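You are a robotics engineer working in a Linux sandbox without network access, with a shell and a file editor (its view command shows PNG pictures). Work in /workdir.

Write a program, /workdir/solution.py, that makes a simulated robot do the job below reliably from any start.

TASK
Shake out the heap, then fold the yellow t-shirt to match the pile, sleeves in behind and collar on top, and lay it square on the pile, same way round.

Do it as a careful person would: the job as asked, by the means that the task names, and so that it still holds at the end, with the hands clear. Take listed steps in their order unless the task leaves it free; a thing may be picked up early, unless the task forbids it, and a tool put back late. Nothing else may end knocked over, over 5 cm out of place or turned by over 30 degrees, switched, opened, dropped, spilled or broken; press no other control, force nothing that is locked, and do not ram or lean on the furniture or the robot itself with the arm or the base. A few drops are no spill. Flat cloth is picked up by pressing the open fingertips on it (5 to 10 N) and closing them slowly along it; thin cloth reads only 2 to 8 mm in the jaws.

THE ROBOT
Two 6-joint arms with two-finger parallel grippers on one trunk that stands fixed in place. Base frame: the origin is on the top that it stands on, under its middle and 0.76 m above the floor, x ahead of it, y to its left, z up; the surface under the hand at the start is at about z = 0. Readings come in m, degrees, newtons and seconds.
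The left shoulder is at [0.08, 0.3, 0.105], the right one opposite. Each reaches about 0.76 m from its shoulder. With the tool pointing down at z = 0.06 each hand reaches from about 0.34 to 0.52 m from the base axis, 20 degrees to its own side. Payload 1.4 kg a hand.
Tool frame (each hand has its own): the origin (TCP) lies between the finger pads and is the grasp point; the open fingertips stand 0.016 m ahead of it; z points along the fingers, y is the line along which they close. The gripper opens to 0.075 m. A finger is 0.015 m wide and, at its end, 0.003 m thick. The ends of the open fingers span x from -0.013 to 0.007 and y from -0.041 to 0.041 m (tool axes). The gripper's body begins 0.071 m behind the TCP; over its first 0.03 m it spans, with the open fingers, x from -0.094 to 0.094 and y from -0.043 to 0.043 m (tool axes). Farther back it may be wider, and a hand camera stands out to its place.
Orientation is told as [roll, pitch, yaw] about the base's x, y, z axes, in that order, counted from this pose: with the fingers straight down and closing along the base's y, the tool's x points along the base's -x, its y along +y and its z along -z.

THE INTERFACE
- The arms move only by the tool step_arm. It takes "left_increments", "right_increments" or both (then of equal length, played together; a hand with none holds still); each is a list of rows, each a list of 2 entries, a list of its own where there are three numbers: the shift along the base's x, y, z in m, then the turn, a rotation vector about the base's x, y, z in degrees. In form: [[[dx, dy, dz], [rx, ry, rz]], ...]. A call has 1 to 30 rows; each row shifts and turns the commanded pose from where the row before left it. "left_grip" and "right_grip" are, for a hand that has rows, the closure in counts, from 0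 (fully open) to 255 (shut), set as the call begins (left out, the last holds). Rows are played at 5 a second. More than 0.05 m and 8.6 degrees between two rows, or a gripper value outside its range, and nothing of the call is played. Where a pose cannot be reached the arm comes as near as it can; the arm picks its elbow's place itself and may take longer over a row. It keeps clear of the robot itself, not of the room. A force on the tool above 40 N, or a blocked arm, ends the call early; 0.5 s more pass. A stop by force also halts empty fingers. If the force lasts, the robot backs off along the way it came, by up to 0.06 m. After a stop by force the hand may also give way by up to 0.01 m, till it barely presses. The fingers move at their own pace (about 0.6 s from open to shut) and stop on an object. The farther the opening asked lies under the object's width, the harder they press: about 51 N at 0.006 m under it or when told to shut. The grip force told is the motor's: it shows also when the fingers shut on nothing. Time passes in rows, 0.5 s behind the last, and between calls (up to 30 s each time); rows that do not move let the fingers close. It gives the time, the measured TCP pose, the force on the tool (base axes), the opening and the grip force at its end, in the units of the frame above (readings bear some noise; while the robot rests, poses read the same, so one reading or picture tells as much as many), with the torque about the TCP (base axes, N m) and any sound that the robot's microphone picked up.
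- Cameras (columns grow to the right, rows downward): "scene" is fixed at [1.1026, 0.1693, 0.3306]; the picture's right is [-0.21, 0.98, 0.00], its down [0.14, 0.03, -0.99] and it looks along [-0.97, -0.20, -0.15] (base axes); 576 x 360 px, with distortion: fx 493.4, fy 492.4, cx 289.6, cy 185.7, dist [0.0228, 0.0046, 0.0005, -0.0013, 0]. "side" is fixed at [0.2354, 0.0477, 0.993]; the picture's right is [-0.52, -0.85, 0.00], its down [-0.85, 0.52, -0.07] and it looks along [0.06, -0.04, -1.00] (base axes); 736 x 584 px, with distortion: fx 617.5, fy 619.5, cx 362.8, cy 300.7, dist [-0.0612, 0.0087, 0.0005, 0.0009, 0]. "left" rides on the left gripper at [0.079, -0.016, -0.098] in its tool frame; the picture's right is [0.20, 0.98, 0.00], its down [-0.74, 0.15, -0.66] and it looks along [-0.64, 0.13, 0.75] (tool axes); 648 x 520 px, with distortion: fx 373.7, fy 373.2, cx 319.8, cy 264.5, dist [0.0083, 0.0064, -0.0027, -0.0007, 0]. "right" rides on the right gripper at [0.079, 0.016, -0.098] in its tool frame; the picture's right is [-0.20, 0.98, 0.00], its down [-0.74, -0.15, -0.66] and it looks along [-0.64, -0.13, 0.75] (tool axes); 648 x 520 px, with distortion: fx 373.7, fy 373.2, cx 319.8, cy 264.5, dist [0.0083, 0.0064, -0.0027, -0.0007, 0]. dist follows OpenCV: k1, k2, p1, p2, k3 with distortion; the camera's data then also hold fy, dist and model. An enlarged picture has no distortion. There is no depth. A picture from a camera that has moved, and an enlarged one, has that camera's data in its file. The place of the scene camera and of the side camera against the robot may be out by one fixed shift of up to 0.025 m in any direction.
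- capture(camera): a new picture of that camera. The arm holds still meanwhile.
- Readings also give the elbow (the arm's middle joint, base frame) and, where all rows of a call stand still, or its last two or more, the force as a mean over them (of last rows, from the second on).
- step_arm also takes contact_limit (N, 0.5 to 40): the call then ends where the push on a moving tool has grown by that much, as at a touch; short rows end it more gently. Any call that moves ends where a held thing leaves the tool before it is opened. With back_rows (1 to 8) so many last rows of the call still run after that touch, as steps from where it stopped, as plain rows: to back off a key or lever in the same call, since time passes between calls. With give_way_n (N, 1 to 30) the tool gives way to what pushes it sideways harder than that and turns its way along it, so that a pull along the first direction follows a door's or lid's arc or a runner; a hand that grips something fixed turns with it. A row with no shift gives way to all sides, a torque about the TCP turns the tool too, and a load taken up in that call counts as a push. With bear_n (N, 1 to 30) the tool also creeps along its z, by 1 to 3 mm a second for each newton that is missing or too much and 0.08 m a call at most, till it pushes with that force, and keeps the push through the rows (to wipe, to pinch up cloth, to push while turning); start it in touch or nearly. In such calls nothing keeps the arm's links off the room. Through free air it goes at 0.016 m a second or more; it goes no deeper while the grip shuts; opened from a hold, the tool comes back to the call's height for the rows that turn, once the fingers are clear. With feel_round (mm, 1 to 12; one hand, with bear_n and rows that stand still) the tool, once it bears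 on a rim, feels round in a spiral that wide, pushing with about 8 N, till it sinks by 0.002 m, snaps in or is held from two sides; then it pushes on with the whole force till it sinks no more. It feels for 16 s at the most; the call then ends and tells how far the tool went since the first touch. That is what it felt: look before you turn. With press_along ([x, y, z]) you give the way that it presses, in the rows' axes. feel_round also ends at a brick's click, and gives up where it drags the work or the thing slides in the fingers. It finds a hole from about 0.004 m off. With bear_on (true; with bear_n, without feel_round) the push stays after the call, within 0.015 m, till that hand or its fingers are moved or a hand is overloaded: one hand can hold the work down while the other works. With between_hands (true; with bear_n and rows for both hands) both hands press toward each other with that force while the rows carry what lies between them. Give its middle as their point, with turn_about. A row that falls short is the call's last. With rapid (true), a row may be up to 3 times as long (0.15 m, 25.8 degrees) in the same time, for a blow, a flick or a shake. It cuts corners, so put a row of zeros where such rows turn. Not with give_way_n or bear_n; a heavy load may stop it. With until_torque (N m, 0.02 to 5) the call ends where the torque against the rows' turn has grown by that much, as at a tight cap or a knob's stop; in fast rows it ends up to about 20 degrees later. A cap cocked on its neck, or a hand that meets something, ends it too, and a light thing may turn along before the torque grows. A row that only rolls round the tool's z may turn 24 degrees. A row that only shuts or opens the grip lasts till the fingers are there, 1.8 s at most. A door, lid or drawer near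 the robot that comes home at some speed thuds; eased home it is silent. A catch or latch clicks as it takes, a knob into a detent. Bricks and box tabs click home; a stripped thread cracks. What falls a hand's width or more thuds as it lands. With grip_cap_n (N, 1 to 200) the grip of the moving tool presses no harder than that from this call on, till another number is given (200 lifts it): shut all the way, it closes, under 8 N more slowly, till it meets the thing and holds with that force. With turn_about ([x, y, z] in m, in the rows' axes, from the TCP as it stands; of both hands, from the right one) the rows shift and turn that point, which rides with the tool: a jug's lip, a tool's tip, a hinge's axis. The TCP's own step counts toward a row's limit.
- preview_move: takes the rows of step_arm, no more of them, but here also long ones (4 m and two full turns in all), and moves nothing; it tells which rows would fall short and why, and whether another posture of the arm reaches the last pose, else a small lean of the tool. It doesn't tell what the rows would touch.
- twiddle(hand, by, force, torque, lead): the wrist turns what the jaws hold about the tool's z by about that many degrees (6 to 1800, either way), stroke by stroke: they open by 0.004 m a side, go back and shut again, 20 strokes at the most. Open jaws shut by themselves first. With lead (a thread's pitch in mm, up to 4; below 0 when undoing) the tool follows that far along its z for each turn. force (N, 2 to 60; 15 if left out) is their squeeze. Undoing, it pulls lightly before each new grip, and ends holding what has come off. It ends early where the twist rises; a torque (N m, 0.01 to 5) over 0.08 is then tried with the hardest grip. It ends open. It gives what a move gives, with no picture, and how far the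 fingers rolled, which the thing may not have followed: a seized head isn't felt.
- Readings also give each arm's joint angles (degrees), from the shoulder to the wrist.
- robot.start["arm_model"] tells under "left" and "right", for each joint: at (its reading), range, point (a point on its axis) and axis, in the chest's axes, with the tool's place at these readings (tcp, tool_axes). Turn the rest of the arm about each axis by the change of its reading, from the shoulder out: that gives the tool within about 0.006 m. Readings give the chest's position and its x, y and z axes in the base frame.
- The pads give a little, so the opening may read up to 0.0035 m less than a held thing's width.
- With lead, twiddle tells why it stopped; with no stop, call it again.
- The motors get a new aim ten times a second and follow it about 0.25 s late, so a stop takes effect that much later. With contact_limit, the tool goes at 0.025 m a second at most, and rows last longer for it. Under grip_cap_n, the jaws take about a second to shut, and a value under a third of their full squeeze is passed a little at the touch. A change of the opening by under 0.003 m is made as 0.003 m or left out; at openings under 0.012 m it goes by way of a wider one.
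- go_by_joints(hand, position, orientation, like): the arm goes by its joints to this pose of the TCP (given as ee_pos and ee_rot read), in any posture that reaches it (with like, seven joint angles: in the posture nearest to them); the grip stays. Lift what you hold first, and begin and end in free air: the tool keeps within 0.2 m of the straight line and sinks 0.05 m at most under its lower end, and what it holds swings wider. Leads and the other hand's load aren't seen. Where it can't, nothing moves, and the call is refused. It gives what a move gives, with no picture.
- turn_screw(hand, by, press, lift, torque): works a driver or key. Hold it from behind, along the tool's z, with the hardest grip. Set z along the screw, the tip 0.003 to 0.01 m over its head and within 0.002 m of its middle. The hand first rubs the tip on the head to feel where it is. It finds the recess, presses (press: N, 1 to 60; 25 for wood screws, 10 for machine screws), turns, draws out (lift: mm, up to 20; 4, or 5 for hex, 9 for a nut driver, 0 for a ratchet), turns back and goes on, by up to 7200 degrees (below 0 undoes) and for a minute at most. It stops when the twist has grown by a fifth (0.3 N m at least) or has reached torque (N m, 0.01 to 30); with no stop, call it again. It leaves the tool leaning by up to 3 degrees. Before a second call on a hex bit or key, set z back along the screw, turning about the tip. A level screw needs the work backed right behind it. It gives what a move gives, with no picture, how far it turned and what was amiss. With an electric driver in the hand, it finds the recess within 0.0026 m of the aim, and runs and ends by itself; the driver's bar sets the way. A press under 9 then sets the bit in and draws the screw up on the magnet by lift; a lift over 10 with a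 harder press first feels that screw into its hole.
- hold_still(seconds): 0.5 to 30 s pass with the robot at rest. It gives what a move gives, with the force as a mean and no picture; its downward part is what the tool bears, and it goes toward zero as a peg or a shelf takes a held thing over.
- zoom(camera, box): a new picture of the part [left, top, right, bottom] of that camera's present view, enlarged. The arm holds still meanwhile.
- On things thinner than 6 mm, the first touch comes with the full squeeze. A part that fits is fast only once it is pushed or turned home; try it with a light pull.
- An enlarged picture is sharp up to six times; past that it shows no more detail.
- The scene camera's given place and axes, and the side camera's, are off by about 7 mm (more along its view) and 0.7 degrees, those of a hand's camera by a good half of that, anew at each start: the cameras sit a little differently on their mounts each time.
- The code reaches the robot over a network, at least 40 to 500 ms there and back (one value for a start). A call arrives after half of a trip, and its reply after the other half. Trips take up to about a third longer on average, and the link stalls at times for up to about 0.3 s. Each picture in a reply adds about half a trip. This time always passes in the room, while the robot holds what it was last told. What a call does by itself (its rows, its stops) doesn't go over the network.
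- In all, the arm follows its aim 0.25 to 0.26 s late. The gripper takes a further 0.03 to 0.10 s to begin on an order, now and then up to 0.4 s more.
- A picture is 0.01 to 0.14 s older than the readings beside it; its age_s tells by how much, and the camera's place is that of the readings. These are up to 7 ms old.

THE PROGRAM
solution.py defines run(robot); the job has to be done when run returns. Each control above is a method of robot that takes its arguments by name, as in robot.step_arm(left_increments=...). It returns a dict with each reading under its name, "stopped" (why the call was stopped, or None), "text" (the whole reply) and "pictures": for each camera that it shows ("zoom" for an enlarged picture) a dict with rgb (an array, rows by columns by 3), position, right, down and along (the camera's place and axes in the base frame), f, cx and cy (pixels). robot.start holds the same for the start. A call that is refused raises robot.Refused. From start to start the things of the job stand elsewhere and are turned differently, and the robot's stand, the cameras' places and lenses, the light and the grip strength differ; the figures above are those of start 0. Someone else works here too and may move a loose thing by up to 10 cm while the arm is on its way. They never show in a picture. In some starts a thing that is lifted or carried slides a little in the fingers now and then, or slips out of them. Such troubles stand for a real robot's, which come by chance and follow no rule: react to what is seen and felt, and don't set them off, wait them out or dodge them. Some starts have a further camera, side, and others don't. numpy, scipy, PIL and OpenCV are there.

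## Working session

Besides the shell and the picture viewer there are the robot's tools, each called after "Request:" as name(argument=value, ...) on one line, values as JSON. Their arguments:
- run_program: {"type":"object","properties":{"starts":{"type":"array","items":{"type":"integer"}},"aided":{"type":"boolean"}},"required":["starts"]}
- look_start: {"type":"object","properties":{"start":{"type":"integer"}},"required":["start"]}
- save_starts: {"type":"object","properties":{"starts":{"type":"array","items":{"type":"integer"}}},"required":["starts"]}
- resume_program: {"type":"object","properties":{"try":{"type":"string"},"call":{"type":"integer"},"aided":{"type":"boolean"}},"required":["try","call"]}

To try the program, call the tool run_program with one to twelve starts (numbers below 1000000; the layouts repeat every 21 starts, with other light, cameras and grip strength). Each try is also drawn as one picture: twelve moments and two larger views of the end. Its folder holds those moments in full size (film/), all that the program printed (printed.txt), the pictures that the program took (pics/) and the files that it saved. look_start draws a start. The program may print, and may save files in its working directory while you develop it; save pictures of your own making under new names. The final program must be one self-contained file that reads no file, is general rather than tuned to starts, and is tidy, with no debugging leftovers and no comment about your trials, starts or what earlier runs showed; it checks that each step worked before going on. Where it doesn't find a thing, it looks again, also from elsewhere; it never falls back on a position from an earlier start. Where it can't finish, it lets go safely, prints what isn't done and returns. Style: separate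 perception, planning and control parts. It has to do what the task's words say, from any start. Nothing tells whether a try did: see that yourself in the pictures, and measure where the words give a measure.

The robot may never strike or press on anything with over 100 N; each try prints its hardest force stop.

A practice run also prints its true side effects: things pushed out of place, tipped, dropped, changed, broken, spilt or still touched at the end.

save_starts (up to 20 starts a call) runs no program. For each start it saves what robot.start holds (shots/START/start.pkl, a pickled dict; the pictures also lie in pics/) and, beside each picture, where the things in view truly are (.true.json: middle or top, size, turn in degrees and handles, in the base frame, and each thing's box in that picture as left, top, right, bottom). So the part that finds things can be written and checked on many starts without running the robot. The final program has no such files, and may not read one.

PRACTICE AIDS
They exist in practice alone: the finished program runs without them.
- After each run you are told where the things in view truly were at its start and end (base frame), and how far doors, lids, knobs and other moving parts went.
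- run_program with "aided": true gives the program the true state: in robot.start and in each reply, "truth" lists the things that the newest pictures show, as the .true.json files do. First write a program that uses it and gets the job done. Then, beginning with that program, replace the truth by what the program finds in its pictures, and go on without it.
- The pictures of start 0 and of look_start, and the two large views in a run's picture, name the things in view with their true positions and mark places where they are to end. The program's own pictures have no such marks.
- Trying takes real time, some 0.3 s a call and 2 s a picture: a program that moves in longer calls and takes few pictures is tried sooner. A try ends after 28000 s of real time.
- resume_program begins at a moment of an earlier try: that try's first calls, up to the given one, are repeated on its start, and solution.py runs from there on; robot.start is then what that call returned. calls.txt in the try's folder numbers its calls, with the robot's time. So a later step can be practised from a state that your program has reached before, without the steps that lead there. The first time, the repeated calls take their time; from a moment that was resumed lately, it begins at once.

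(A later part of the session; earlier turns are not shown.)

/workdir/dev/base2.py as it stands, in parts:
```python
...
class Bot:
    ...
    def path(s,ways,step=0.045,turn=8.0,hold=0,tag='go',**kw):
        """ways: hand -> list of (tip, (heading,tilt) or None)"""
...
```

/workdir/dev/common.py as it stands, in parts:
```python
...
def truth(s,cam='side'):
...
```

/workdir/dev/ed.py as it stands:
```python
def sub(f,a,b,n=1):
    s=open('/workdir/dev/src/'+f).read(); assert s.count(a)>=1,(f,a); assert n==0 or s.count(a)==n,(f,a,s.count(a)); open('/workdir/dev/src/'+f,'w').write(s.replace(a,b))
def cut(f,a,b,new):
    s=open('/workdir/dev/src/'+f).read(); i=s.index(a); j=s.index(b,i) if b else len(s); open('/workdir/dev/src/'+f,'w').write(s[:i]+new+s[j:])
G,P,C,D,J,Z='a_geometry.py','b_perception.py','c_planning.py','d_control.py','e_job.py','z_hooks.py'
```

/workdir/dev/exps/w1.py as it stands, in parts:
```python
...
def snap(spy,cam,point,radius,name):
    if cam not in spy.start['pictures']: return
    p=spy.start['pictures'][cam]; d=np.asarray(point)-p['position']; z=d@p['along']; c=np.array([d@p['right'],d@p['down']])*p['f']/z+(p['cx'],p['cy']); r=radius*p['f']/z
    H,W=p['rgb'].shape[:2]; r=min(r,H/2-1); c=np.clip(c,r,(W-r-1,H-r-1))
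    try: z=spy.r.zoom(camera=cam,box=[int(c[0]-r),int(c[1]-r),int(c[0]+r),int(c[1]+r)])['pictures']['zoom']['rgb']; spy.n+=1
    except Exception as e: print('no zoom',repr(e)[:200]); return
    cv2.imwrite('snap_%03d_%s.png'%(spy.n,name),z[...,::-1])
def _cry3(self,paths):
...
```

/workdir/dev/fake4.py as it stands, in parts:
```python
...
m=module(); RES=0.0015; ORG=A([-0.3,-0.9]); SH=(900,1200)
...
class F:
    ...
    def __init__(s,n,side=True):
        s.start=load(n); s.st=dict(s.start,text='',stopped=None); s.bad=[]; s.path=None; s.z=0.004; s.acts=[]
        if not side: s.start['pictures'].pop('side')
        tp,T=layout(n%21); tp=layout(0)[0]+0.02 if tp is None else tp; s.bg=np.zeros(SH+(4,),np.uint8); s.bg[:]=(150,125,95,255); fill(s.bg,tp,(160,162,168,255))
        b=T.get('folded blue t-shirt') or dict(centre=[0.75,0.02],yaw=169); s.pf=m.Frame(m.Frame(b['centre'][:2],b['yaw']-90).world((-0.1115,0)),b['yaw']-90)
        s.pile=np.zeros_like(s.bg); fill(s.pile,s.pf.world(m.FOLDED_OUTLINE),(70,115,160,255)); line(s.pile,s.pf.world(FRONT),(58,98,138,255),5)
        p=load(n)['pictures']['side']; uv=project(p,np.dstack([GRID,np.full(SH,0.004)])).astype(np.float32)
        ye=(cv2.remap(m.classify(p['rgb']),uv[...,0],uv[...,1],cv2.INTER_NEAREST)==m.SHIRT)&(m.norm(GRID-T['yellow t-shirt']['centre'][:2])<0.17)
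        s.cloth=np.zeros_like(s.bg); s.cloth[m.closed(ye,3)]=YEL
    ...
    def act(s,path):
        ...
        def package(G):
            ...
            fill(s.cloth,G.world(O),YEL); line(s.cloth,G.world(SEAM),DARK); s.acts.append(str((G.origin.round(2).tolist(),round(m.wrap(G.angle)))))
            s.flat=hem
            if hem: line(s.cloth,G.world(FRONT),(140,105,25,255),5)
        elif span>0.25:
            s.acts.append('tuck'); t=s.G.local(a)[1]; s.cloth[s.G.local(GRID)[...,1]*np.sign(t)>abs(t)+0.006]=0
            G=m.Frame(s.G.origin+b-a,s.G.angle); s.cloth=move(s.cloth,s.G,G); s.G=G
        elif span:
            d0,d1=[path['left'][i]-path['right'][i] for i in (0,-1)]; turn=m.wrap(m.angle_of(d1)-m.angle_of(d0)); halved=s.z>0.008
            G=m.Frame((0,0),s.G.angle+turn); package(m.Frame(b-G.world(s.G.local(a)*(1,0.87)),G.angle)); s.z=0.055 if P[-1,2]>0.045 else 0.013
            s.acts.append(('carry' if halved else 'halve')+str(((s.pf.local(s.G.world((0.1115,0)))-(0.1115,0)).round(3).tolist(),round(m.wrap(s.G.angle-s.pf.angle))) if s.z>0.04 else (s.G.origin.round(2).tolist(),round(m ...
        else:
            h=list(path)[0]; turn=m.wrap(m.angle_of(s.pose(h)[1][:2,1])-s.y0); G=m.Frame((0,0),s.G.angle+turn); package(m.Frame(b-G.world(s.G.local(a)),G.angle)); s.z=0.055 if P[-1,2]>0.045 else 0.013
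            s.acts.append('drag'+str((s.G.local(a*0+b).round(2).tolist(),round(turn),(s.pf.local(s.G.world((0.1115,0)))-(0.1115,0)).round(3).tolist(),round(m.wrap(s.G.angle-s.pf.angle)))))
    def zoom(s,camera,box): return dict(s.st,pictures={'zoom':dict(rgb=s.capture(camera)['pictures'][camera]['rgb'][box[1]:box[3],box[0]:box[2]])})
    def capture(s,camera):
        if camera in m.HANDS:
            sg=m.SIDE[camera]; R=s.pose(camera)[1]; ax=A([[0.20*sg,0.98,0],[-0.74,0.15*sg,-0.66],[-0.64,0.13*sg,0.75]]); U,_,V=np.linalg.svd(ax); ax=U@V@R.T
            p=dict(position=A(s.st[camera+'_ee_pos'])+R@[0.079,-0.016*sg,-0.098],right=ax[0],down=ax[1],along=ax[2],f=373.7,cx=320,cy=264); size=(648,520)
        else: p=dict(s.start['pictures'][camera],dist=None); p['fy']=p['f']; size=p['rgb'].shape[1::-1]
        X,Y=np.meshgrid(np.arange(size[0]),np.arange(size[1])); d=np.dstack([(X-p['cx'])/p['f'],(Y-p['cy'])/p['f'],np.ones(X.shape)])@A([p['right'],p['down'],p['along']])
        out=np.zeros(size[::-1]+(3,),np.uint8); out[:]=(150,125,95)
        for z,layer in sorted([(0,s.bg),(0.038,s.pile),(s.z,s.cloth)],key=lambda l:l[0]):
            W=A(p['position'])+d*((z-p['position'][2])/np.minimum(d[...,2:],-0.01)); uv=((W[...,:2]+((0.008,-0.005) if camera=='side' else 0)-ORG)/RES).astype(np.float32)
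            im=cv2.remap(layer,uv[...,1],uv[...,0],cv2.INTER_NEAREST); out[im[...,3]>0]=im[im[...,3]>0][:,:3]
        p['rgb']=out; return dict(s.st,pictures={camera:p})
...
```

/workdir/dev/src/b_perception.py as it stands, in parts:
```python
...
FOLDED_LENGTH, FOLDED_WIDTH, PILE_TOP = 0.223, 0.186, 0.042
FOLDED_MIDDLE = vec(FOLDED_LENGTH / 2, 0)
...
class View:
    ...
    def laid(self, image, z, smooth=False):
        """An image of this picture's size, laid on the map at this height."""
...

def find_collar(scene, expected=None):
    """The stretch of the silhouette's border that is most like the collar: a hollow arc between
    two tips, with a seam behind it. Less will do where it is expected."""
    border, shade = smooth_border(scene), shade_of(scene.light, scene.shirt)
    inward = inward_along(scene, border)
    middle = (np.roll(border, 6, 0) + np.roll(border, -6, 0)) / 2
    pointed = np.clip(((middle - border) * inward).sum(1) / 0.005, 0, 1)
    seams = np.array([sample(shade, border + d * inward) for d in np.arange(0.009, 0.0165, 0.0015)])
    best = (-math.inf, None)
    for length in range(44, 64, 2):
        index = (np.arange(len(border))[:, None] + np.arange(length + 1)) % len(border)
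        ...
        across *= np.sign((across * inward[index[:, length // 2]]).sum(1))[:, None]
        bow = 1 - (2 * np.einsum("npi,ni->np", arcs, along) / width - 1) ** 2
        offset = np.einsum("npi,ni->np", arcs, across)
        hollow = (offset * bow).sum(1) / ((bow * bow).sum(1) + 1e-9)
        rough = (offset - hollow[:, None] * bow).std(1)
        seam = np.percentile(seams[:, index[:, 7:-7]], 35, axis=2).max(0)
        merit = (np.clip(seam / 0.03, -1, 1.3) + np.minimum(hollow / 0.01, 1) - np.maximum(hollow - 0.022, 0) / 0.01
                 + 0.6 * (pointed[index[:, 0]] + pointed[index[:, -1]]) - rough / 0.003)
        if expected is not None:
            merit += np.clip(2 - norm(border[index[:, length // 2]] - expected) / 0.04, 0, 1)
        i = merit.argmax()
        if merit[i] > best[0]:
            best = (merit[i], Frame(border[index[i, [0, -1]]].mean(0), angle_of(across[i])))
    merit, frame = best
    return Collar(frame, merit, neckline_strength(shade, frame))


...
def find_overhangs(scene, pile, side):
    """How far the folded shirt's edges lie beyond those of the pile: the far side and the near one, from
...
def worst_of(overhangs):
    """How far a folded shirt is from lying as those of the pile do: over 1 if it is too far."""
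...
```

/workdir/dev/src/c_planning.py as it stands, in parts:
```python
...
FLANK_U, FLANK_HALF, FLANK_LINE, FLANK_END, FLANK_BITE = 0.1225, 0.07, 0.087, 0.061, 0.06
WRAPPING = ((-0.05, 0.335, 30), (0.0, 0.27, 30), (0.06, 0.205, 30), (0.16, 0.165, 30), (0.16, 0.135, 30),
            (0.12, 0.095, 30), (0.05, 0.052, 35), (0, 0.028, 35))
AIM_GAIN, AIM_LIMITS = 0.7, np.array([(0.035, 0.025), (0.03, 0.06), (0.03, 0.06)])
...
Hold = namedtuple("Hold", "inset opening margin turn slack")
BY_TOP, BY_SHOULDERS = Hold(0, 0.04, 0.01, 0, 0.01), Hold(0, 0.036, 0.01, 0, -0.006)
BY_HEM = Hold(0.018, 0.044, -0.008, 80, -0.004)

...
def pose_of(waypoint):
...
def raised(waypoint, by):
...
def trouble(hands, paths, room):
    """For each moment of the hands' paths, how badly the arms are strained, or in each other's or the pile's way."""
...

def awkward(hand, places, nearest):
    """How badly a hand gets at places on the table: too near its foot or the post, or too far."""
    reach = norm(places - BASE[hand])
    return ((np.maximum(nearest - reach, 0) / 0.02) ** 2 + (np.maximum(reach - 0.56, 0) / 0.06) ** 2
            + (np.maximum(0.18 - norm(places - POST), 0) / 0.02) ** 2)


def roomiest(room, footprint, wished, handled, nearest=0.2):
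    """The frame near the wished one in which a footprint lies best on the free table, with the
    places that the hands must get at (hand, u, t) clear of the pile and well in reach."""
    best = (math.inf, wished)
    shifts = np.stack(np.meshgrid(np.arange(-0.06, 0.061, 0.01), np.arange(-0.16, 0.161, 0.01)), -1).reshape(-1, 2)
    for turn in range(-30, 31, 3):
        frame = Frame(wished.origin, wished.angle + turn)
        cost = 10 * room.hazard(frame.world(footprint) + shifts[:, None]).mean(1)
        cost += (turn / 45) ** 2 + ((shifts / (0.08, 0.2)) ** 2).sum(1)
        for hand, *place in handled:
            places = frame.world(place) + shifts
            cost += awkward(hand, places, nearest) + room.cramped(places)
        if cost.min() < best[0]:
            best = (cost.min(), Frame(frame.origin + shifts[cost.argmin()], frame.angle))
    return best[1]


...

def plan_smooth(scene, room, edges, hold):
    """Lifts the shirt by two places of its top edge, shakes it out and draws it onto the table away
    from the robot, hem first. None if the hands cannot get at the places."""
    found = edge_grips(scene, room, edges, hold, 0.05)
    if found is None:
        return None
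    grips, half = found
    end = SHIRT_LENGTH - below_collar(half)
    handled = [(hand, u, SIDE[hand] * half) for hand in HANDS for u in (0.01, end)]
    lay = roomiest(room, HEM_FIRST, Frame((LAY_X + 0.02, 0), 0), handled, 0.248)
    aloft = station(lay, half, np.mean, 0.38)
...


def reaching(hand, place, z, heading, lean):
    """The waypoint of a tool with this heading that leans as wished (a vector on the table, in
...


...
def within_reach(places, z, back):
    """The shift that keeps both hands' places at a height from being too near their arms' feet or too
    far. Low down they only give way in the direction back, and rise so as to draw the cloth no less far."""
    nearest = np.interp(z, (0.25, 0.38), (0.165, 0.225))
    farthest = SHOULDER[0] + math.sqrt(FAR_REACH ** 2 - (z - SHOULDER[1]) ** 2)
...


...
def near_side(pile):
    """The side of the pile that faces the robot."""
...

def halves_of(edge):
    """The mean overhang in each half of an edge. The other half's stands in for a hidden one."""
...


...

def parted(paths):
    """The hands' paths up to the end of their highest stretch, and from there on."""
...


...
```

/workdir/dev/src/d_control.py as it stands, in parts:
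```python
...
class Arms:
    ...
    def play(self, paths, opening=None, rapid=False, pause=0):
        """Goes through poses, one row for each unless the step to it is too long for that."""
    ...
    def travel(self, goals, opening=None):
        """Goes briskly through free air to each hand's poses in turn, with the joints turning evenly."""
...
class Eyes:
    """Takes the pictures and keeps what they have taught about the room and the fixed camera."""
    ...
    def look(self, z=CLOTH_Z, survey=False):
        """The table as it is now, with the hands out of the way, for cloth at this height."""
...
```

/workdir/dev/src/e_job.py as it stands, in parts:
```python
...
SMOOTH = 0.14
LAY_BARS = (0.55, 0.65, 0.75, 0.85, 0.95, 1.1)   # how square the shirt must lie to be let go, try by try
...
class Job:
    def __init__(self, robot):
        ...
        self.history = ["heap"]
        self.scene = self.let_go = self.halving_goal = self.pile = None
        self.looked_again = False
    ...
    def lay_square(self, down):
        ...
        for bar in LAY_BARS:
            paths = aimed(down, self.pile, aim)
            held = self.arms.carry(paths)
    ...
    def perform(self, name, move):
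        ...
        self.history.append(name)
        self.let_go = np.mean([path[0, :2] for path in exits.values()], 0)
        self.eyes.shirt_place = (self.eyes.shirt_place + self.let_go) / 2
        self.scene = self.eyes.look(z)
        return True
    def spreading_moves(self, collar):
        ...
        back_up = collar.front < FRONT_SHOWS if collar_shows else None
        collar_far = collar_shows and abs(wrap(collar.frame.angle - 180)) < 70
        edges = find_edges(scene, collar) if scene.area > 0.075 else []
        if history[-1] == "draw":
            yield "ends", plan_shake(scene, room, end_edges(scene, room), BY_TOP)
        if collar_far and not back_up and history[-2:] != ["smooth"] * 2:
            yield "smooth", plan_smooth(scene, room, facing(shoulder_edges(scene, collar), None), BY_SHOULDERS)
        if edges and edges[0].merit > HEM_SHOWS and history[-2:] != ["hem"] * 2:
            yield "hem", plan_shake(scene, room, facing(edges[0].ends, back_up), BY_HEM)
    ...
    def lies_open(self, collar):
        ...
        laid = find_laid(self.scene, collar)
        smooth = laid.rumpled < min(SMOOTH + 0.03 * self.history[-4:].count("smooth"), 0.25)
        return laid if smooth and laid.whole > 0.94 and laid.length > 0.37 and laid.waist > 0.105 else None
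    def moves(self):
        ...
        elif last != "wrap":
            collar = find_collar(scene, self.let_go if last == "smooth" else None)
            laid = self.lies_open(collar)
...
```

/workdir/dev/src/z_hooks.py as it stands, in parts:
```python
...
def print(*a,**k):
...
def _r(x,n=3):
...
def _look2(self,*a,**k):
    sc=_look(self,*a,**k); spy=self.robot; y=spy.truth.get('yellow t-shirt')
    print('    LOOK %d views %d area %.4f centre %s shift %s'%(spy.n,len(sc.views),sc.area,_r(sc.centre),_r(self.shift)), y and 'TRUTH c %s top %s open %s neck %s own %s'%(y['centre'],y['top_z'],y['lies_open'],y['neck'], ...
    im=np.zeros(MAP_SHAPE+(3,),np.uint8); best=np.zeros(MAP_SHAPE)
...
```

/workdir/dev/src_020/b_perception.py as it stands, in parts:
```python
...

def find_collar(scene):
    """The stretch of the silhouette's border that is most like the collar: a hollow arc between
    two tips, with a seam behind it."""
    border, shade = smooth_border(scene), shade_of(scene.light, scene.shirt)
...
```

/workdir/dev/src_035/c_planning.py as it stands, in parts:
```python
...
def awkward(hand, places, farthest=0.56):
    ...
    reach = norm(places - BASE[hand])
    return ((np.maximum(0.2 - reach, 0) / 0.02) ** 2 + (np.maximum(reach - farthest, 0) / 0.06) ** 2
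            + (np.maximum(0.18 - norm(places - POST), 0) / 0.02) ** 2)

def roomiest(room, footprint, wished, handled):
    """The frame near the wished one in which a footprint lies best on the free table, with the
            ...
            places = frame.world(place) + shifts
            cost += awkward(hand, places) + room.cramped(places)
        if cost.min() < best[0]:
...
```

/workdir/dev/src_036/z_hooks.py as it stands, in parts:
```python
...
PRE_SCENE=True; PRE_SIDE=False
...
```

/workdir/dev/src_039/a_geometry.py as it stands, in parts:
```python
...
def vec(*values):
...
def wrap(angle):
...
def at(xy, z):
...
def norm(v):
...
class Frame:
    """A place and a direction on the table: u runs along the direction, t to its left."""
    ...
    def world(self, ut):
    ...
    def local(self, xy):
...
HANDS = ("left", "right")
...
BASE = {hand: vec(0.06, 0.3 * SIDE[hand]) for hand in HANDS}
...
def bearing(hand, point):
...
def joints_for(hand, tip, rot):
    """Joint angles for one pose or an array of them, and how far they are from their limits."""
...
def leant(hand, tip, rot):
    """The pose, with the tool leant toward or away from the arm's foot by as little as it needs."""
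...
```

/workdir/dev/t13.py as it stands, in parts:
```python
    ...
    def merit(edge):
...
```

View /workdir/dev/out/m.png

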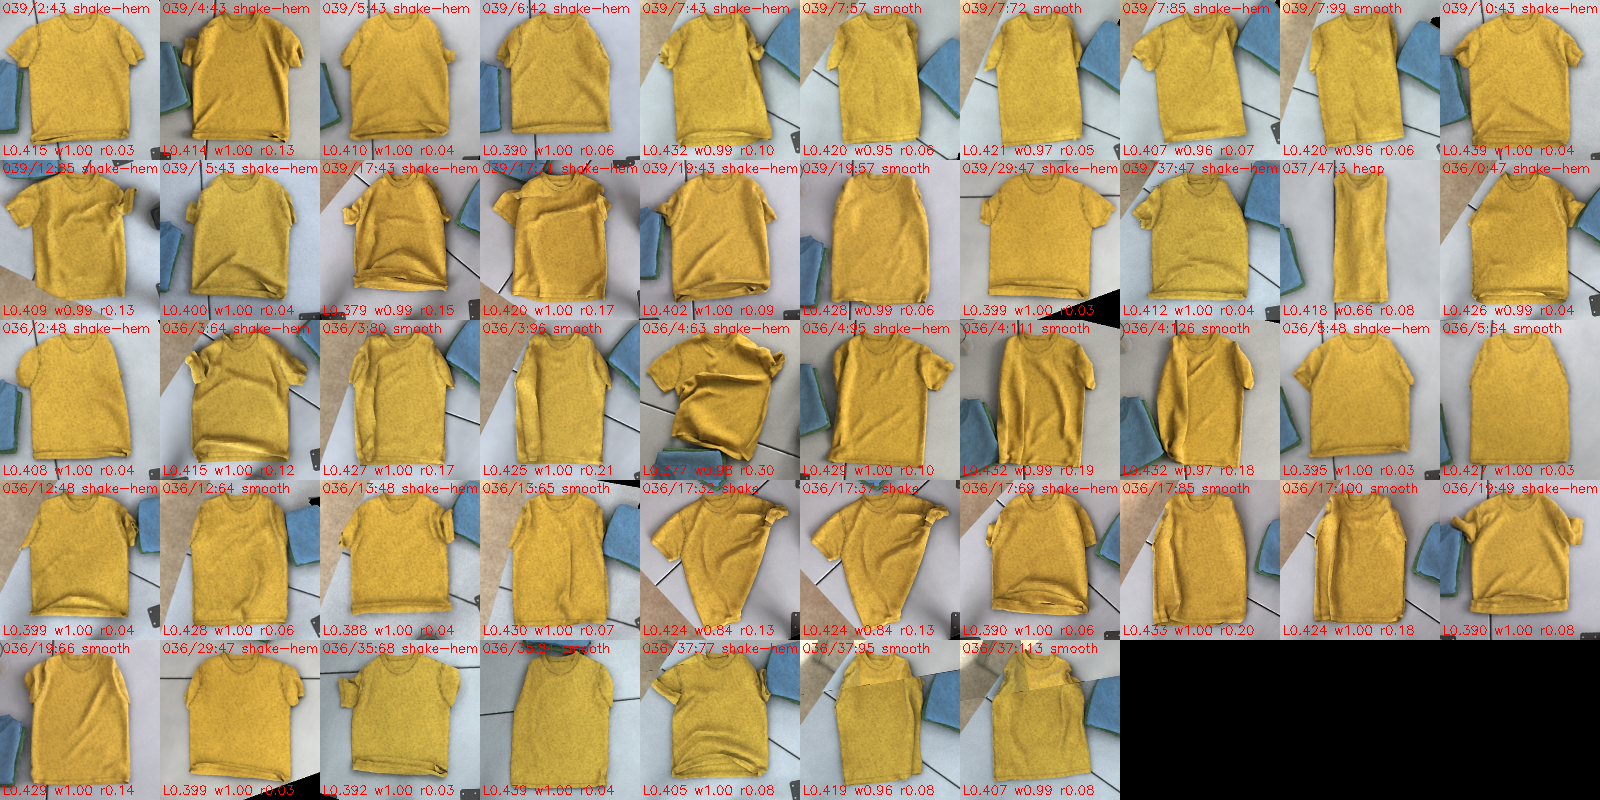

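```bash
cd /workdir/dev; cat > e40c.py <<'E'
from ed import *
cut(C,"def plan_smooth(","def reaching(","")
sub(C,"BY_TOP, BY_SHOULDERS = Hold(0, 0.04, 0.01, 0, 0.01), Hold(0, 0.036, 0.01, 0, -0.006)\nBY_HEM = Hold(0.018, 0.044, -0.008, 80, -0.004)","BY_TOP, BY_HEM = Hold(0, 0.04, 0.01, 0, 0.01), Hold(0.018, 0.044, -0.008, 80, -0.004)")
sub(C,"np.interp(z, (0.25, 0.38), (0.165, 0.225))","np.interp(z, (0.25, 0.32, 0.38), (0.17, 0.21, 0.225))")
sub(C,"def roomiest(room, footprint, wished, handled, nearest=0.2):","def roomiest(room, footprint, wished, handled):")
sub(C,"awkward(hand, places, nearest) + room","awkward(hand, places) + room")
sub(C,"def awkward(hand, places, nearest):","def awkward(hand, places):")
sub(C,"np.maximum(nearest - reach, 0) / 0.02","np.maximum(0.2 - reach, 0) / 0.02")
sub(J,'''        collar_far = collar_shows and abs(wrap(collar.frame.angle - 180)) < 70
''','')
cut(J,'        if collar_far and not back_up','        if edges and edges[0]','')
sub(J,'min(SMOOTH + 0.03 * self.history[-4:].count("smooth"), 0.25)','SMOOTH + 0.02 * self.history[-5:].count("hem")')
sub(J,'find_collar(scene, self.let_go if last == "smooth" else None)','find_collar(scene)')
sub(J,'self.scene = self.let_go = self.halving_goal','self.scene = self.halving_goal')
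sub(J,'''        self.let_go = np.mean([path[0, :2] for path in exits.values()], 0)
        self.eyes.shirt_place = (self.eyes.shirt_place + self.let_go) / 2
''','''        self.eyes.shirt_place = (self.eyes.shirt_place + np.mean([path[0, :2] for path in exits.values()], 0)) / 2
''')
sub(P,'''def find_collar(scene, expected=None):
    """The stretch of the silhouette's border that is most like the collar: a hollow arc between
    two tips, with a seam behind it. Less will do where it is expected."""''','''def find_collar(scene):
    """The stretch of the silhouette's border that is most like the collar: a hollow arc between
    two tips, with a seam behind it."""''')
cut(P,"        if expected is not None:","        i = merit.argmax()","")
s=open('fake4.py').read()
s=s.replace("    def capture(s,camera):\n","""    def capture(s,camera):
        if s.path and len(s.path)==2 and 0.008<s.z<0.02 and s.path['left'][-1][2]<0.1 and max(p[2] for p in s.path['left'])>0.3:
            keep=(s.cloth.copy(),s.G,s.z,s.path); p=s.path; s.path=None; s.act(p); r=s.capture(camera); s.cloth,s.G,s.z,s.path=keep; s.acts[-1]='('+s.acts[-1]+')'; return r
""")
s=s.replace("package(m.Frame(b-G.world(s.G.local(a)*(1,0.87)),G.angle))","package(m.Frame(b-G.world(s.G.local(a)*(1,0.7))+m.vec(*eval(os.environ.get('ERR','0,0'))),G.angle))")
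s=s.replace("s.z=0.055 if","s.z=0.064 if")
open('fake4.py','w').write(s)
E
python3 e40c.py; python3 build.py; python3 t23.py '0,5,6,13,15' w | sed 's/np.float64//g' | cut -c1-210; (ERR=0.02,0.015 python3 fake4.py 2,12,8 & python3 fake4.py 9,3,24; wait) 2>&1 | cut -c1-420; rm -f log.txt
```

```text
0 pile ([0.313,-0.337],46.0) goal ([0.346,-0.025],143.0) wrap True [(0.5)] dmax 0.160 | 0: 0.98 ((0.73),(1.0)) | 21: 0.73 ((0.77),(1.0)) | 40404: 0.68 ((0.57),(0.51)) | 999999: 1.0 ((0.72),(1.0))
5 pile ([0.299,0.301],-160.0) goal ([0.36,0.0],140.0) wrap True [(1.0)] dmax 0.160 | 5: 1.0 ((0.51),(0.62)) | 26: 1.0 ((0.68),(0.97))
6 pile ([0.307,0.287],-178.0) goal ([0.36,-0.01],140.0) wrap True [(0.8)] dmax 0.160 | 6: 0.93 ((0.79),(1.0)) | 27: 1.0 ((0.78),(1.0))
13 pile ([0.309,-0.342],41.0) goal ([0.326,-0.045],143.0) wrap True [(0.4)] dmax 0.160 | 13: 0.71 ((0.75),(1.0)) | 34: 1.0 ((0.7),(1.0)) | 1000: 0.96 ((0.73),(1.0))
15 pile ([0.319,0.272],165.0) goal ([0.364,-0.015],137.0) wrap True [(0.5)] dmax 0.160 | 15: 1.0 ((0.56),(1.0)) | 36: 1.0 ((0.31),(0.18))
2 t=129 draw shake ([0.17, -0.02], 3) hem ([0.6, 0.0], -180) halve([0.457, -0.104], 143) (carry([-0.019, -0.019], 0)) (carry([-0.015, -0.006], 0)) (carry([-0.015, -0.006], 0)) carry([-0.015, -0.006], 0) []
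       (0, 1, 'r row 24 [0.3  0.16 0.47] margin 31 jump 27 crowd 0')
12 t=133 draw shake ([0.11, 0.07], -27) hem ([0.54, -0.15], 159) halve([0.427, -0.142], 140) (carry([0.015, -0.012], 0)) (carry([0.004, -0.003], 0)) (carry([0.004, -0.003], 0)) carry([0.004, -0.003], 0) []
       (0, 1, 'r row 27 [0.23 0.22 0.47] margin 32 jump 27 crowd 0')
8 t=136 draw shake ([0.18, 0.0], 0) hem ([0.6, 0.0], -180) halve([0.456, -0.083], 140) (carry([0.012, -0.012], 0)) (carry([0.007, -0.004], 0)) (carry([0.007, -0.004], 0)) carry([0.007, -0.004], 0) []
       (0, 1, 'r row 26 [0.32 0.2  0.47] margin 32 jump 28 crowd 0')
9 t=131 draw shake ([0.17, -0.01], 3) hem ([0.6, 0.0], -180) halve([0.456, -0.084], 140) (carry([-0.008, 0.0], 0)) (carry([-0.008, 0.0], 0)) carry([-0.008, 0.0], 0) []
3 t=125 draw shake ([0.13, 0.09], -27) hem ([0.57, -0.08], 168) halve([0.447, -0.114], 146) (carry([-0.01, 0.004], 0)) (carry([-0.01, 0.004], 0)) carry([-0.01, 0.004], 0) []
       (0, 1, 'r row 28 [0.3  0.19 0.47] margin 31 jump 27 crowd 0')
24 t=126 draw shake ([0.13, 0.08], -27) hem ([0.57, -0.08], 168) halve([0.448, -0.123], 143) (carry([-0.01, 0.005], 0)) (carry([-0.01, 0.005], 0)) carry([-0.01, 0.005], 0) []
       (0, 1, 'r row 27 [0.3  0.19 0.47] margin 31 jump 27 crowd 0')
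```

```bash
cd /workdir/dev; cat > exps/w2.py <<'E'
ALOFT_MAX=0; PRE_SCENE=False; PAT=True; STOP=True
def snap(spy,cam,point,radius,name):
    if cam not in spy.start['pictures']: return
    p=spy.start['pictures'][cam]; d=np.asarray(point)-p['position']; z=d@p['along']; c=np.array([d@p['right'],d@p['down']])*p['f']/z+(p['cx'],p['cy']); r=radius*p['f']/z
    H,W=p['rgb'].shape[:2]; r=min(r,H/2-1); c=np.clip(c,r,(W-r-1,H-r-1))
    try: z=spy.r.zoom(camera=cam,box=[int(c[0]-r),int(c[1]-r),int(c[0]+r),int(c[1]+r)])['pictures']['zoom']['rgb']; spy.n+=1
    except Exception as e: print('no zoom',repr(e)[:200]); return
    cv2.imwrite('snap_%03d_%s.png'%(spy.n,name),z[...,::-1])
JOB=[None]
_gl=Eyes.glance
def _gl2(self,z):
    sc=_gl(self,z); spy=self.robot
    if z>PILE_TOP and sc.views:
        v=sc.views[0]; cv2.imwrite('hold_%03d.png'%spy.n,v.laid(v.rgb,z,True)[...,::-1]); np.savez_compressed('hlab_%03d.npz'%spy.n,labels=sc.labels,z=z); y=spy.truth.get('yellow t-shirt')
        print('    HOLD',spy.n,_r(JOB[0].pile),y and (y['top_z'],y['centre'],y['neck'],y['own_corners']))
        snap(spy,'scene',at(JOB[0].pile.world(FOLDED_MIDDLE),0.06),0.17,'hold')
        if HANDPICS:
            for h in HANDS: spy.capture(h)
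    return sc
Eyes.glance=_gl2; HANDPICS=False
_ls=Job.lay_square
def _ls2(self,down):
    global MAX_T
    if STOP: MAX_T=1e9
    return _ls(self,down)
Job.lay_square=_ls2
def _ends(job,name):
    for cam in ('side','scene'): snap(job.eyes.robot,cam,at(job.pile.world(FOLDED_MIDDLE),0.05),0.17,name)
    worst_of(find_overhangs(job.scene,job.pile,near_side(job.pile)))
_done=Job.done
def _done2(self):
    JOB[0]=self; r=_done(self)
    if self.history[-1]=='wrap':
        print('    DONE',r); _ends(self,'end')
        if PAT and self.scene.z>PILE_TOP:
            F=self.pile; hand=min(HANDS,key=lambda h:norm(F.world(FOLDED_MIDDLE)-BASE[h])); ways=[]
            for ut in ((0.07,-0.06),(0.16,-0.06),(0.16,0),(0.07,0),(0.07,0.06),(0.16,0.06)):
                p=F.world(ut); b=bearing(hand,p); far=norm(p-BASE[hand])
                if far>0.7 or far<0.2: continue
                h=b if far>0.5 else b+wrap(2*(F.angle+90-b))/2; w=reaching(hand,p,0.058,h,np.zeros(2)); ways+=[raised(w,0.055),raised(w,0.02),w,w,raised(w,0.055)]
            if ways:
                self.arms.travel({hand:[leant(hand,*pose_of(raised(ways[0],0.05)))]},0.07); self.arms.play({hand:[leant(hand,*pose_of(w)) for w in ways+[raised(ways[-1],0.05)]]})
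                self.scene=self.eyes.look(self.scene.z); print('    PATTED',_done(self)); _ends(self,'pat')
        return r or STOP
    return r
Job.done=_done2
MAX_T=160; LAY_BARS=(0.45,0.55,0.7,9)
E
cat > v40.py <<'E'
H=dict(HANDPICS=True)
LOW=dict(WRAPPING='WRAPPING[:-2]+((0.05,0.048,40),(0,0.02,45))')
N=dict(FLANK_BITE=0.05,FLANK_END=0.066)
V={2:{},5:LOW,6:N,9:H,10:{},0:{},3:{},12:LOW,17:N,37:{},29:H,35:LOW}
E
python3 build.py v40.py exps/w2.py; (ERR=0.02,0.015 python3 fake4.py 5,17 & python3 fake4.py 29,9; wait) 2>&1 | cut -c1-420; grep -E "HOLD|worst|corrected|overh|PATTED|DONE|find_pile|Error" ../runs/fk_start17/log.txt ../runs/fk_start9/log.txt -h | cut -c1-330; rm -f log.txt
```

```text
5 t=189 draw shake ([0.17, -0.04], 6) hem ([0.6, 0.0], -180) halve([0.456, -0.085], 139) (carry([-0.026, -0.01], 0)) (carry([-0.026, -0.01], 0)) (carry([-0.021, -0.003], 0)) (carry([-0.021, -0.003], 0)) (carry([-0.017, -0.001], 0)) (carry([-0.017, -0.001], 0)) (carry([-0.013, -0.001], 0)) (carry([-0.013, -0.001], 0)) carry([-0.013, -0.001], 0) []
       (6, 4, 'l row 7 [0.24 0.22 0.3 ] margin -27 jump 36 crowd 0')
       (8, 4, 'l row 26 [0.25 0.22 0.3 ] margin -27 jump 36 crowd 0')
       (8, 4, 'l row 7 [0.24 0.21 0.3 ] margin -24 jump 33 crowd 0')
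       (10, 4, 'l row 26 [0.24 0.21 0.3 ] margin -21 jump 33 crowd 0')
17 t=144 draw shake ([0.15, 0.08], -24) hem ([0.58, -0.06], 171) halve([0.457, -0.104], 139) (carry([0.017, -0.001], 1)) (carry([0.017, -0.001], 1)) (carry([0.004, 0.001], 1)) (carry([0.004, 0.001], 1)) carry([0.004, 0.001], 1) []
29 t=133 draw shake ([0.17, 0.0], 0) hem ([0.6, 0.0], -180) halve([0.458, -0.082], 140) (carry([-0.006, 0.004], 0)) (carry([-0.006, 0.004], 0)) (carry([-0.006, 0.004], 0)) (carry([-0.006, 0.004], 0)) carry([-0.006, 0.004], 0) []
       (0, 1, 'r row 26 [0.32 0.2  0.47] margin 29 jump 25 crowd 0')
9 t=148 draw shake ([0.17, -0.01], 3) hem ([0.6, 0.0], -180) halve([0.456, -0.084], 140) (carry([-0.008, 0.0], 0)) (carry([-0.008, 0.0], 0)) (carry([-0.008, 0.0], 0)) (carry([-0.008, 0.0], 0)) carry([-0.008, 0.0], 0) []
    find_pile [([0.298,-0.416],59.1),0.9609,0.0006,True]
    HOLD 58 ([0.298, -0.416], 59.1) None
    find_overhangs [[0,2,2,2,2,2,2,0,2,0,2,0,0,0,2,0],[99,0,0,0,0,0,0,-2,-2,0,99,99,99,99,99,99],[16,16,16,16,16,16,16,16,16,16,16,16],[-16,-12,-18,-24,-24,-24,-24,-24,99,99,99,99],-2]
    worst_of 0.8182
    corrected [[-0.013,0.001],[0.002,-0.001],[0.002,-0.002]]
    HOLD 62 ([0.298, -0.416], 59.1) None
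    find_overhangs [[0,0,-2,0,0,0,-2,-2,-2,-2,-2,-2,-2,-2,-2,-2],[0,0,0,0,0,0,0,0,99,99,99,99,99,99,99,99],[4,4,2,2,2,2,4,99,99,99,99,99],[-8,2,-4,-10,-10,-10,-10,-10,-10,99,99,99],0]
    worst_of 0.1818
    DONE True
    find_overhangs [[0,0,-2,0,0,0,-2,-2,-2,-2,-2,-2,-2,-2,-2,-2],[0,0,0,0,0,0,0,0,0,0,2,0,2,0,0,2],[4,4,2,2,2,2,4,4,4,4,4,2],[-8,2,-4,-10,-10,-10,-10,-10,-10,-2,2,-4],0]
    worst_of 0.1818
    PATTED True
    find_overhangs [[0,0,-2,0,0,0,-2,-2,-2,-2,-2,-2,-2,-2,-2,-2],[0,0,0,0,0,0,0,0,0,0,2,0,2,0,0,2],[4,4,2,2,2,2,4,4,4,4,4,2],[-8,2,-4,-10,-10,-10,-10,-10,-10,-2,2,-4],0]
    worst_of 0.1818
    find_pile None
    find_pile [([0.456,0.335],-162.0),1.0,0.0008,True]
    find_pile [([0.457,0.335],-162.2),0.8203,0.0008,True]
    HOLD 76 ([0.457, 0.335], -162.2) None
    find_overhangs [[99,99,99,99,99,99,99,99,99,99,99,99,99,99,99,99],[99,99,99,99,99,99,99,99,99,99,99,99,99,99,99,99],[99,99,99,99,99,99,99,99,99,99,99,99],[99,99,99,99,99,99,99,99,99,99,99,99],0]
    worst_of 0.0
    DONE True
    find_overhangs [[0,0,0,99,99,99,99,99,99,99,99,99,99,99,99,99],[0,-2,0,-2,-2,-2,-2,0,0,-2,-2,-2,-2,-2,-2,-2],[99,99,99,99,99,99,99,99,99,99,99,-6],[4,14,8,2,2,0,0,2,2,8,12,4],0]
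    worst_of 0.2727
    PATTED True
    find_overhangs [[0,0,0,99,99,99,99,99,99,99,99,99,99,99,99,99],[0,-2,0,-2,-2,-2,-2,0,0,-2,-2,-2,-2,-2,-2,-2],[99,99,99,99,99,99,99,99,99,99,99,-6],[4,14,8,2,2,0,0,2,2,8,12,4],0]
    worst_of 0.2727
```

```bash
cd /workdir/dev; cat > e40d.py <<'E'
from ed import *
cut(C,"def halves_of(","def parted(",'''def halves_of(*edges):
    """The mean of what is seen in each half of some edges. The other half's stands in for a hidden one."""
    seen = [half[np.isfinite(half)] for half in np.split(np.array(edges), 2, axis=1)]
    return vec(*(half.mean() if len(half) > 2 else np.concatenate(seen + [[0]]).mean() for half in seen))


def corrected(aim, overhangs):
    """The aim for laying the shirt once more, after it came down with these overhangs. An aim is three
    shifts (along the pile, toward the near side): of the whole way down, and of its upper part alone
    for the hand at the collar's end and for the one at the crease."""
    far_ahead, near_ahead = halves_of(overhangs.crease, overhangs.crease, -overhangs.collar)
    whole = vec(-near_ahead, -overhangs.neck)
    across = 2 * (halves_of(overhangs.far) - whole[1])
    across = across.mean() + np.clip(across - across.mean(), -0.012, 0.012)
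    change = np.vstack([whole, np.c_[[2 * (near_ahead - far_ahead)] * 2, across]])
    return np.clip(aim + AIM_GAIN * change, -AIM_LIMITS, AIM_LIMITS)


def aimed(paths, room, pile, aim):
    """The hands' way down onto the pile, shifted by as much of an aim as the arms allow."""
    axes, planned = pile.axes * [[1], [near_side(pile)]], np.array(list(paths.values()))
    shifts = np.zeros_like(planned)
    for path, shift in zip(planned, shifts):
        upper = np.interp(path[:, 2] - PILE_TOP, (0.06, 0.13), (0, 1))[:, None]
        shift[:, :2] = (aim[0] + upper * aim[2 if pile.local(path[-1, :2])[0] > FLANK_U else 1]) @ axes
    for i, tips in enumerate((planned + shifts).swapaxes(0, 1)):
        shifts[:, i, :3] += within_reach(dict(zip(paths, tips[:, :2])), tips[0, 2], axes[1])
    shares = np.linspace(1, 0, 5)
    troubles = trouble(paths, planned[:, None] + shares[:, None, None] * shifts[:, None], room)
    share = ndimage.minimum_filter1d(shares[(troubles < troubles[-1] + 20).argmax(0)], 3)
    return dict(zip(paths, planned + share[:, None] * shifts))


''')
sub(J,"aimed(down, self.pile, aim)","aimed(down, self.room, self.pile, aim)")
E
python3 e40d.py; python3 build.py v40.py exps/w2.py; (ERR=0.02,0.015 python3 fake4.py 5,6 & ERR=-0.02,0.015 python3 fake4.py 35,0; wait) 2>&1 | cut -c1-420; rm -f log.txt
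```

```text
5 t=155 draw shake ([0.17, -0.04], 6) hem ([0.6, 0.0], -180) halve([0.456, -0.085], 139) (carry([-0.026, -0.01], 0)) (carry([-0.026, -0.01], 0)) (carry([-0.01, -0.003], 0)) (carry([-0.01, -0.003], 0)) carry([-0.01, -0.003], 0) []
       (6, 4, 'l row 7 [0.24 0.22 0.3 ] margin -27 jump 36 crowd 0')
       (8, 4, 'l row 26 [0.25 0.22 0.3 ] margin -27 jump 36 crowd 0')
       (8, 4, 'l row 7 [0.24 0.22 0.3 ] margin -25 jump 35 crowd 0')
6 t=150 draw shake ([0.17, -0.03], 6) hem ([0.6, 0.0], -180) halve([0.456, -0.095], 140) (carry([-0.022, -0.01], 0)) (carry([-0.022, -0.01], 0)) (carry([-0.007, -0.003], 0)) (carry([-0.007, -0.003], 0)) carry([-0.007, -0.003], 0) []
       (11, 12, 'l row 18 [0.34 0.32 0.11] margin -54 jump 350 crowd 0')
35 t=170 draw shake ([0.17, 0.0], 0) hem ([0.6, 0.0], -180) halve([0.456, -0.084], 140) (carry([0.005, 0.028], 0)) (carry([0.005, 0.028], 0)) (carry([0.008, 0.013], 0)) (carry([0.008, 0.013], 0)) (carry([0.005, 0.016], 0)) (carry([0.005, 0.016], 0)) (carry([0.004, 0.016], 0)) (carry([0.004, 0.016], 0)) carry([0.004, 0.016], 0) []
       (0, 1, 'r row 25 [0.32 0.2  0.47] margin 29 jump 25 crowd 0')
0 t=147 draw shake ([0.15, 0.08], -30) hem ([0.56, -0.09], 165) halve([0.448, -0.102], 143) (carry([-0.012, 0.029], 0)) (carry([-0.012, 0.029], 0)) (carry([-0.003, 0.009], 0)) (carry([-0.003, 0.009], 0)) carry([-0.003, 0.009], 0) []
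```

```bash
cd /workdir/dev; cat >> t23.py <<'E'
if os.environ.get('Q'):
    for i in range(len(mv.paths['left'])):
        print(i,*[(h[0],np.round(p[i,:3],2).tolist(),np.round(m.joints_for(h,*m.pose_of(p[i]))[0]).astype(int).tolist()) for h,p in mv.paths.items()])
E
Q=1 python3 t23.py 5 w | sed 's/np.float64//g; s/, /,/g' | cut -c1-210; rm -f log.txt
```

```text
5 pile ([0.299,0.301],-160.0) goal ([0.36,0.0],140.0) wrap True [(1.0)] dmax 0.160 | 5: 1.0 ((0.51),(0.62)) | 26: 1.0 ((0.68),(0.97))
0 ('l',[0.25,-0.02,0.13],[-65,-5,112,36,16,-20]) ('r',[0.36,-0.11,0.13],[25,16,82,84,27,-108])
1 ('l',[0.25,-0.02,0.05],[-65,-1,127,18,16,-20]) ('r',[0.36,-0.11,0.05],[25,21,93,72,26,-111])
2 ('l',[0.25,-0.02,0.0],[-65,5,133,6,16,-20]) ('r',[0.36,-0.11,0.0],[26,28,96,67,25,-114])
3 ('l',[0.25,-0.02,0.02],[-64,1,131,11,14,-20]) ('r',[0.36,-0.11,0.02],[25,24,95,70,26,-114])
4 ('l',[0.26,-0.01,0.05],[-60,-3,127,19,11,-17]) ('r',[0.37,-0.1,0.05],[25,22,92,71,28,-113])
5 ('l',[0.27,0.01,0.08],[-56,-6,122,27,7,-14]) ('r',[0.38,-0.08,0.08],[25,21,87,73,30,-113])
6 ('l',[0.28,0.02,0.11],[-52,-6,116,35,4,-11]) ('r',[0.39,-0.07,0.11],[26,20,83,73,31,-112])
7 ('l',[0.29,0.03,0.14],[-51,-7,110,42,4,-9]) ('r',[0.4,-0.06,0.14],[27,18,79,73,31,-110])
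8 ('l',[0.3,0.04,0.17],[-49,-7,103,48,5,-7]) ('r',[0.41,-0.05,0.17],[28,17,75,73,31,-108])
9 ('l',[0.31,0.05,0.2],[-48,-7,96,54,6,-6]) ('r',[0.41,-0.04,0.2],[29,17,69,73,31,-106])
10 ('l',[0.32,0.06,0.23],[-46,-6,89,60,8,-4]) ('r',[0.42,-0.03,0.23],[29,18,63,74,30,-105])
11 ('l',[0.33,0.07,0.26],[-45,-4,81,65,9,-2]) ('r',[0.43,-0.02,0.26],[30,20,56,75,30,-103])
12 ('l',[0.33,0.07,0.28],[-48,-3,75,69,15,-2]) ('r',[0.44,-0.02,0.28],[30,18,55,72,30,-102])
13 ('l',[0.33,0.08,0.31],[-50,-2,70,71,22,-1]) ('r',[0.44,-0.01,0.31],[31,16,54,69,30,-100])
14 ('l',[0.33,0.08,0.33],[-53,-1,65,73,28,0]) ('r',[0.44,-0.01,0.33],[31,15,54,67,30,-98])
15 ('l',[0.34,0.08,0.35],[-55,0,61,74,33,0]) ('r',[0.44,-0.01,0.35],[31,14,53,63,30,-96])
16 ('l',[0.34,0.09,0.38],[-57,1,57,74,39,1]) ('r',[0.45,-0.0,0.38],[31,13,53,60,30,-94])
17 ('l',[0.33,0.09,0.38],[-57,-1,58,75,41,-4]) ('r',[0.44,0.02,0.38],[33,14,52,59,31,-97])
18 ('l',[0.32,0.1,0.38],[-59,-3,60,76,43,-9]) ('r',[0.44,0.03,0.38],[34,16,51,58,31,-99])
19 ('l',[0.31,0.11,0.38],[-60,-5,62,77,46,-15]) ('r',[0.44,0.05,0.38],[36,17,49,57,33,-102])
20 ('l',[0.3,0.12,0.38],[-62,-7,65,77,49,-20]) ('r',[0.44,0.07,0.38],[37,19,48,56,34,-105])
21 ('l',[0.3,0.12,0.38],[-62,-8,65,78,49,-24]) ('r',[0.43,0.08,0.38],[38,19,49,54,34,-106])
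22 ('l',[0.3,0.12,0.38],[-62,-10,66,79,49,-27]) ('r',[0.43,0.09,0.38],[39,20,49,52,34,-107])
23 ('l',[0.29,0.13,0.38],[-62,-11,68,78,49,-29]) ('r',[0.43,0.1,0.38],[40,20,50,51,35,-109])
24 ('l',[0.29,0.13,0.38],[-62,-13,70,78,50,-32]) ('r',[0.43,0.11,0.38],[40,21,51,49,36,-110])
25 ('l',[0.29,0.14,0.38],[-63,-15,72,77,51,-34]) ('r',[0.42,0.12,0.38],[41,21,51,46,38,-111])
26 ('l',[0.28,0.14,0.38],[-64,-17,75,76,52,-37]) ('r',[0.42,0.13,0.38],[41,22,52,44,39,-112])
27 ('l',[0.28,0.14,0.38],[-65,-20,77,74,54,-39]) ('r',[0.42,0.14,0.38],[42,23,52,42,42,-113])
28 ('l',[0.28,0.15,0.38],[-65,-21,77,75,53,-40]) ('r',[0.42,0.15,0.38],[42,24,53,39,43,-113])
29 ('l',[0.27,0.15,0.38],[-64,-22,78,74,52,-42]) ('r',[0.41,0.16,0.38],[42,24,54,36,45,-113])
30 ('l',[0.27,0.15,0.38],[-63,-24,79,74,51,-43]) ('r',[0.41,0.17,0.38],[43,25,55,33,47,-114])
31 ('l',[0.27,0.16,0.38],[-63,-25,81,73,50,-45]) ('r',[0.41,0.18,0.38],[43,26,55,30,49,-114])
32 ('l',[0.27,0.16,0.38],[-63,-27,82,72,50,-46]) ('r',[0.4,0.19,0.38],[44,27,55,28,50,-114])
33 ('l',[0.27,0.16,0.38],[-63,-29,84,71,51,-48]) ('r',[0.4,0.2,0.38],[44,28,55,25,51,-114])
34 ('l',[0.26,0.17,0.38],[-64,-31,86,70,52,-50]) ('r',[0.4,0.21,0.38],[45,29,55,22,53,-114])
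35 ('l',[0.26,0.17,0.38],[-65,-32,88,70,54,-53]) ('r',[0.39,0.22,0.38],[46,30,55,19,53,-114])
36 ('l',[0.26,0.18,0.36],[-69,-38,97,67,60,-55]) ('r',[0.39,0.23,0.36],[47,32,56,17,53,-114])
37 ('l',[0.25,0.2,0.33],[-73,-43,105,67,66,-58]) ('r',[0.38,0.25,0.33],[49,34,57,16,52,-114])
38 ('l',[0.25,0.21,0.31],[-76,-47,112,70,72,-63]) ('r',[0.38,0.26,0.31],[50,36,58,13,51,-113])
39 ('l',[0.24,0.22,0.31],[-73,-46,109,75,67,-66]) ('r',[0.38,0.27,0.31],[50,36,58,13,51,-113])
40 ('l',[0.24,0.22,0.3],[30,-49,114,64,-60,1]) ('r',[0.37,0.27,0.3],[51,37,58,13,50,-113])
41 ('l',[0.24,0.23,0.3],[30,-47,112,69,-57,4]) ('r',[0.37,0.28,0.3],[52,38,57,14,49,-113])
42 ('l',[0.24,0.23,0.29],[28,-46,109,71,-52,5]) ('r',[0.37,0.28,0.29],[52,38,57,14,47,-113])
43 ('l',[0.24,0.24,0.28],[25,-45,108,73,-46,3]) ('r',[0.37,0.29,0.28],[53,39,57,14,46,-113])
44 ('l',[0.24,0.24,0.28],[20,-44,106,74,-38,1]) ('r',[0.37,0.29,0.28],[54,39,57,14,46,-113])
45 ('l',[0.23,0.25,0.27],[13,-44,104,75,-29,-3]) ('r',[0.36,0.3,0.27],[54,40,56,14,45,-113])
46 ('l',[0.23,0.25,0.27],[5,-43,103,75,-18,-7]) ('r',[0.36,0.3,0.27],[54,42,55,15,46,-113])
47 ('l',[0.23,0.26,0.26],[-4,-43,103,75,-7,-11]) ('r',[0.36,0.31,0.26],[55,43,54,15,46,-114])
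48 ('l',[0.23,0.26,0.26],[-13,-43,103,76,4,-15]) ('r',[0.36,0.31,0.26],[55,44,54,13,46,-113])
49 ('l',[0.23,0.27,0.25],[-22,-42,104,78,15,-20]) ('r',[0.36,0.32,0.25],[55,45,53,13,46,-113])
50 ('l',[0.22,0.27,0.25],[-30,-41,104,81,24,-25]) ('r',[0.35,0.32,0.25],[56,45,54,11,46,-113])
51 ('l',[0.21,0.3,0.24],[-22,-41,105,83,22,-20]) ('r',[0.35,0.34,0.24],[58,49,54,2,45,-111])
52 ('l',[0.21,0.32,0.23],[-12,-41,106,84,19,-13]) ('r',[0.34,0.37,0.23],[60,53,53,-7,43,-108])
53 ('l',[0.2,0.34,0.22],[-3,-41,108,84,17,-6]) ('r',[0.33,0.39,0.22],[62,60,48,-15,42,-105])
54 ('l',[0.19,0.37,0.21],[4,-39,110,84,19,-2]) ('r',[0.32,0.41,0.21],[63,68,39,-20,40,-102])
55 ('l',[0.19,0.37,0.18],[-1,-39,117,82,24,-10]) ('r',[0.32,0.41,0.18],[63,71,39,-20,43,-102])
56 ('l',[0.2,0.35,0.16],[-12,-36,121,82,29,-25]) ('r',[0.33,0.4,0.16],[61,66,47,-18,47,-104])
57 ('l',[0.2,0.33,0.14],[-20,-31,124,81,32,-38]) ('r',[0.33,0.38,0.14],[59,64,51,-13,52,-106])
58 ('l',[0.21,0.31,0.12],[-28,-27,125,81,34,-50]) ('r',[0.34,0.35,0.12],[56,62,55,-9,56,-107])
59 ('l',[0.22,0.28,0.11],[-36,-24,127,78,37,-59]) ('r',[0.35,0.33,0.11],[54,60,60,-8,59,-109])
60 ('l',[0.23,0.26,0.09],[-44,-24,131,73,40,-64]) ('r',[0.36,0.31,0.09],[52,58,63,-4,61,-110])
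61 ('l',[0.24,0.24,0.08],[-48,-19,131,70,41,-68]) ('r',[0.37,0.29,0.08],[50,57,65,1,64,-112])
62 ('l',[0.24,0.22,0.07],[-52,-14,131,65,41,-69]) ('r',[0.38,0.26,0.07],[47,56,67,7,66,-114])
63 ('l',[0.24,0.2,0.11],[-60,-15,124,75,45,-75]) ('r',[0.38,0.24,0.11],[45,50,66,16,67,-114])
64 ('l',[0.27,0.18,0.18],[-57,-12,106,83,48,-69]) ('r',[0.38,0.24,0.18],[45,50,50,34,68,-113])
```

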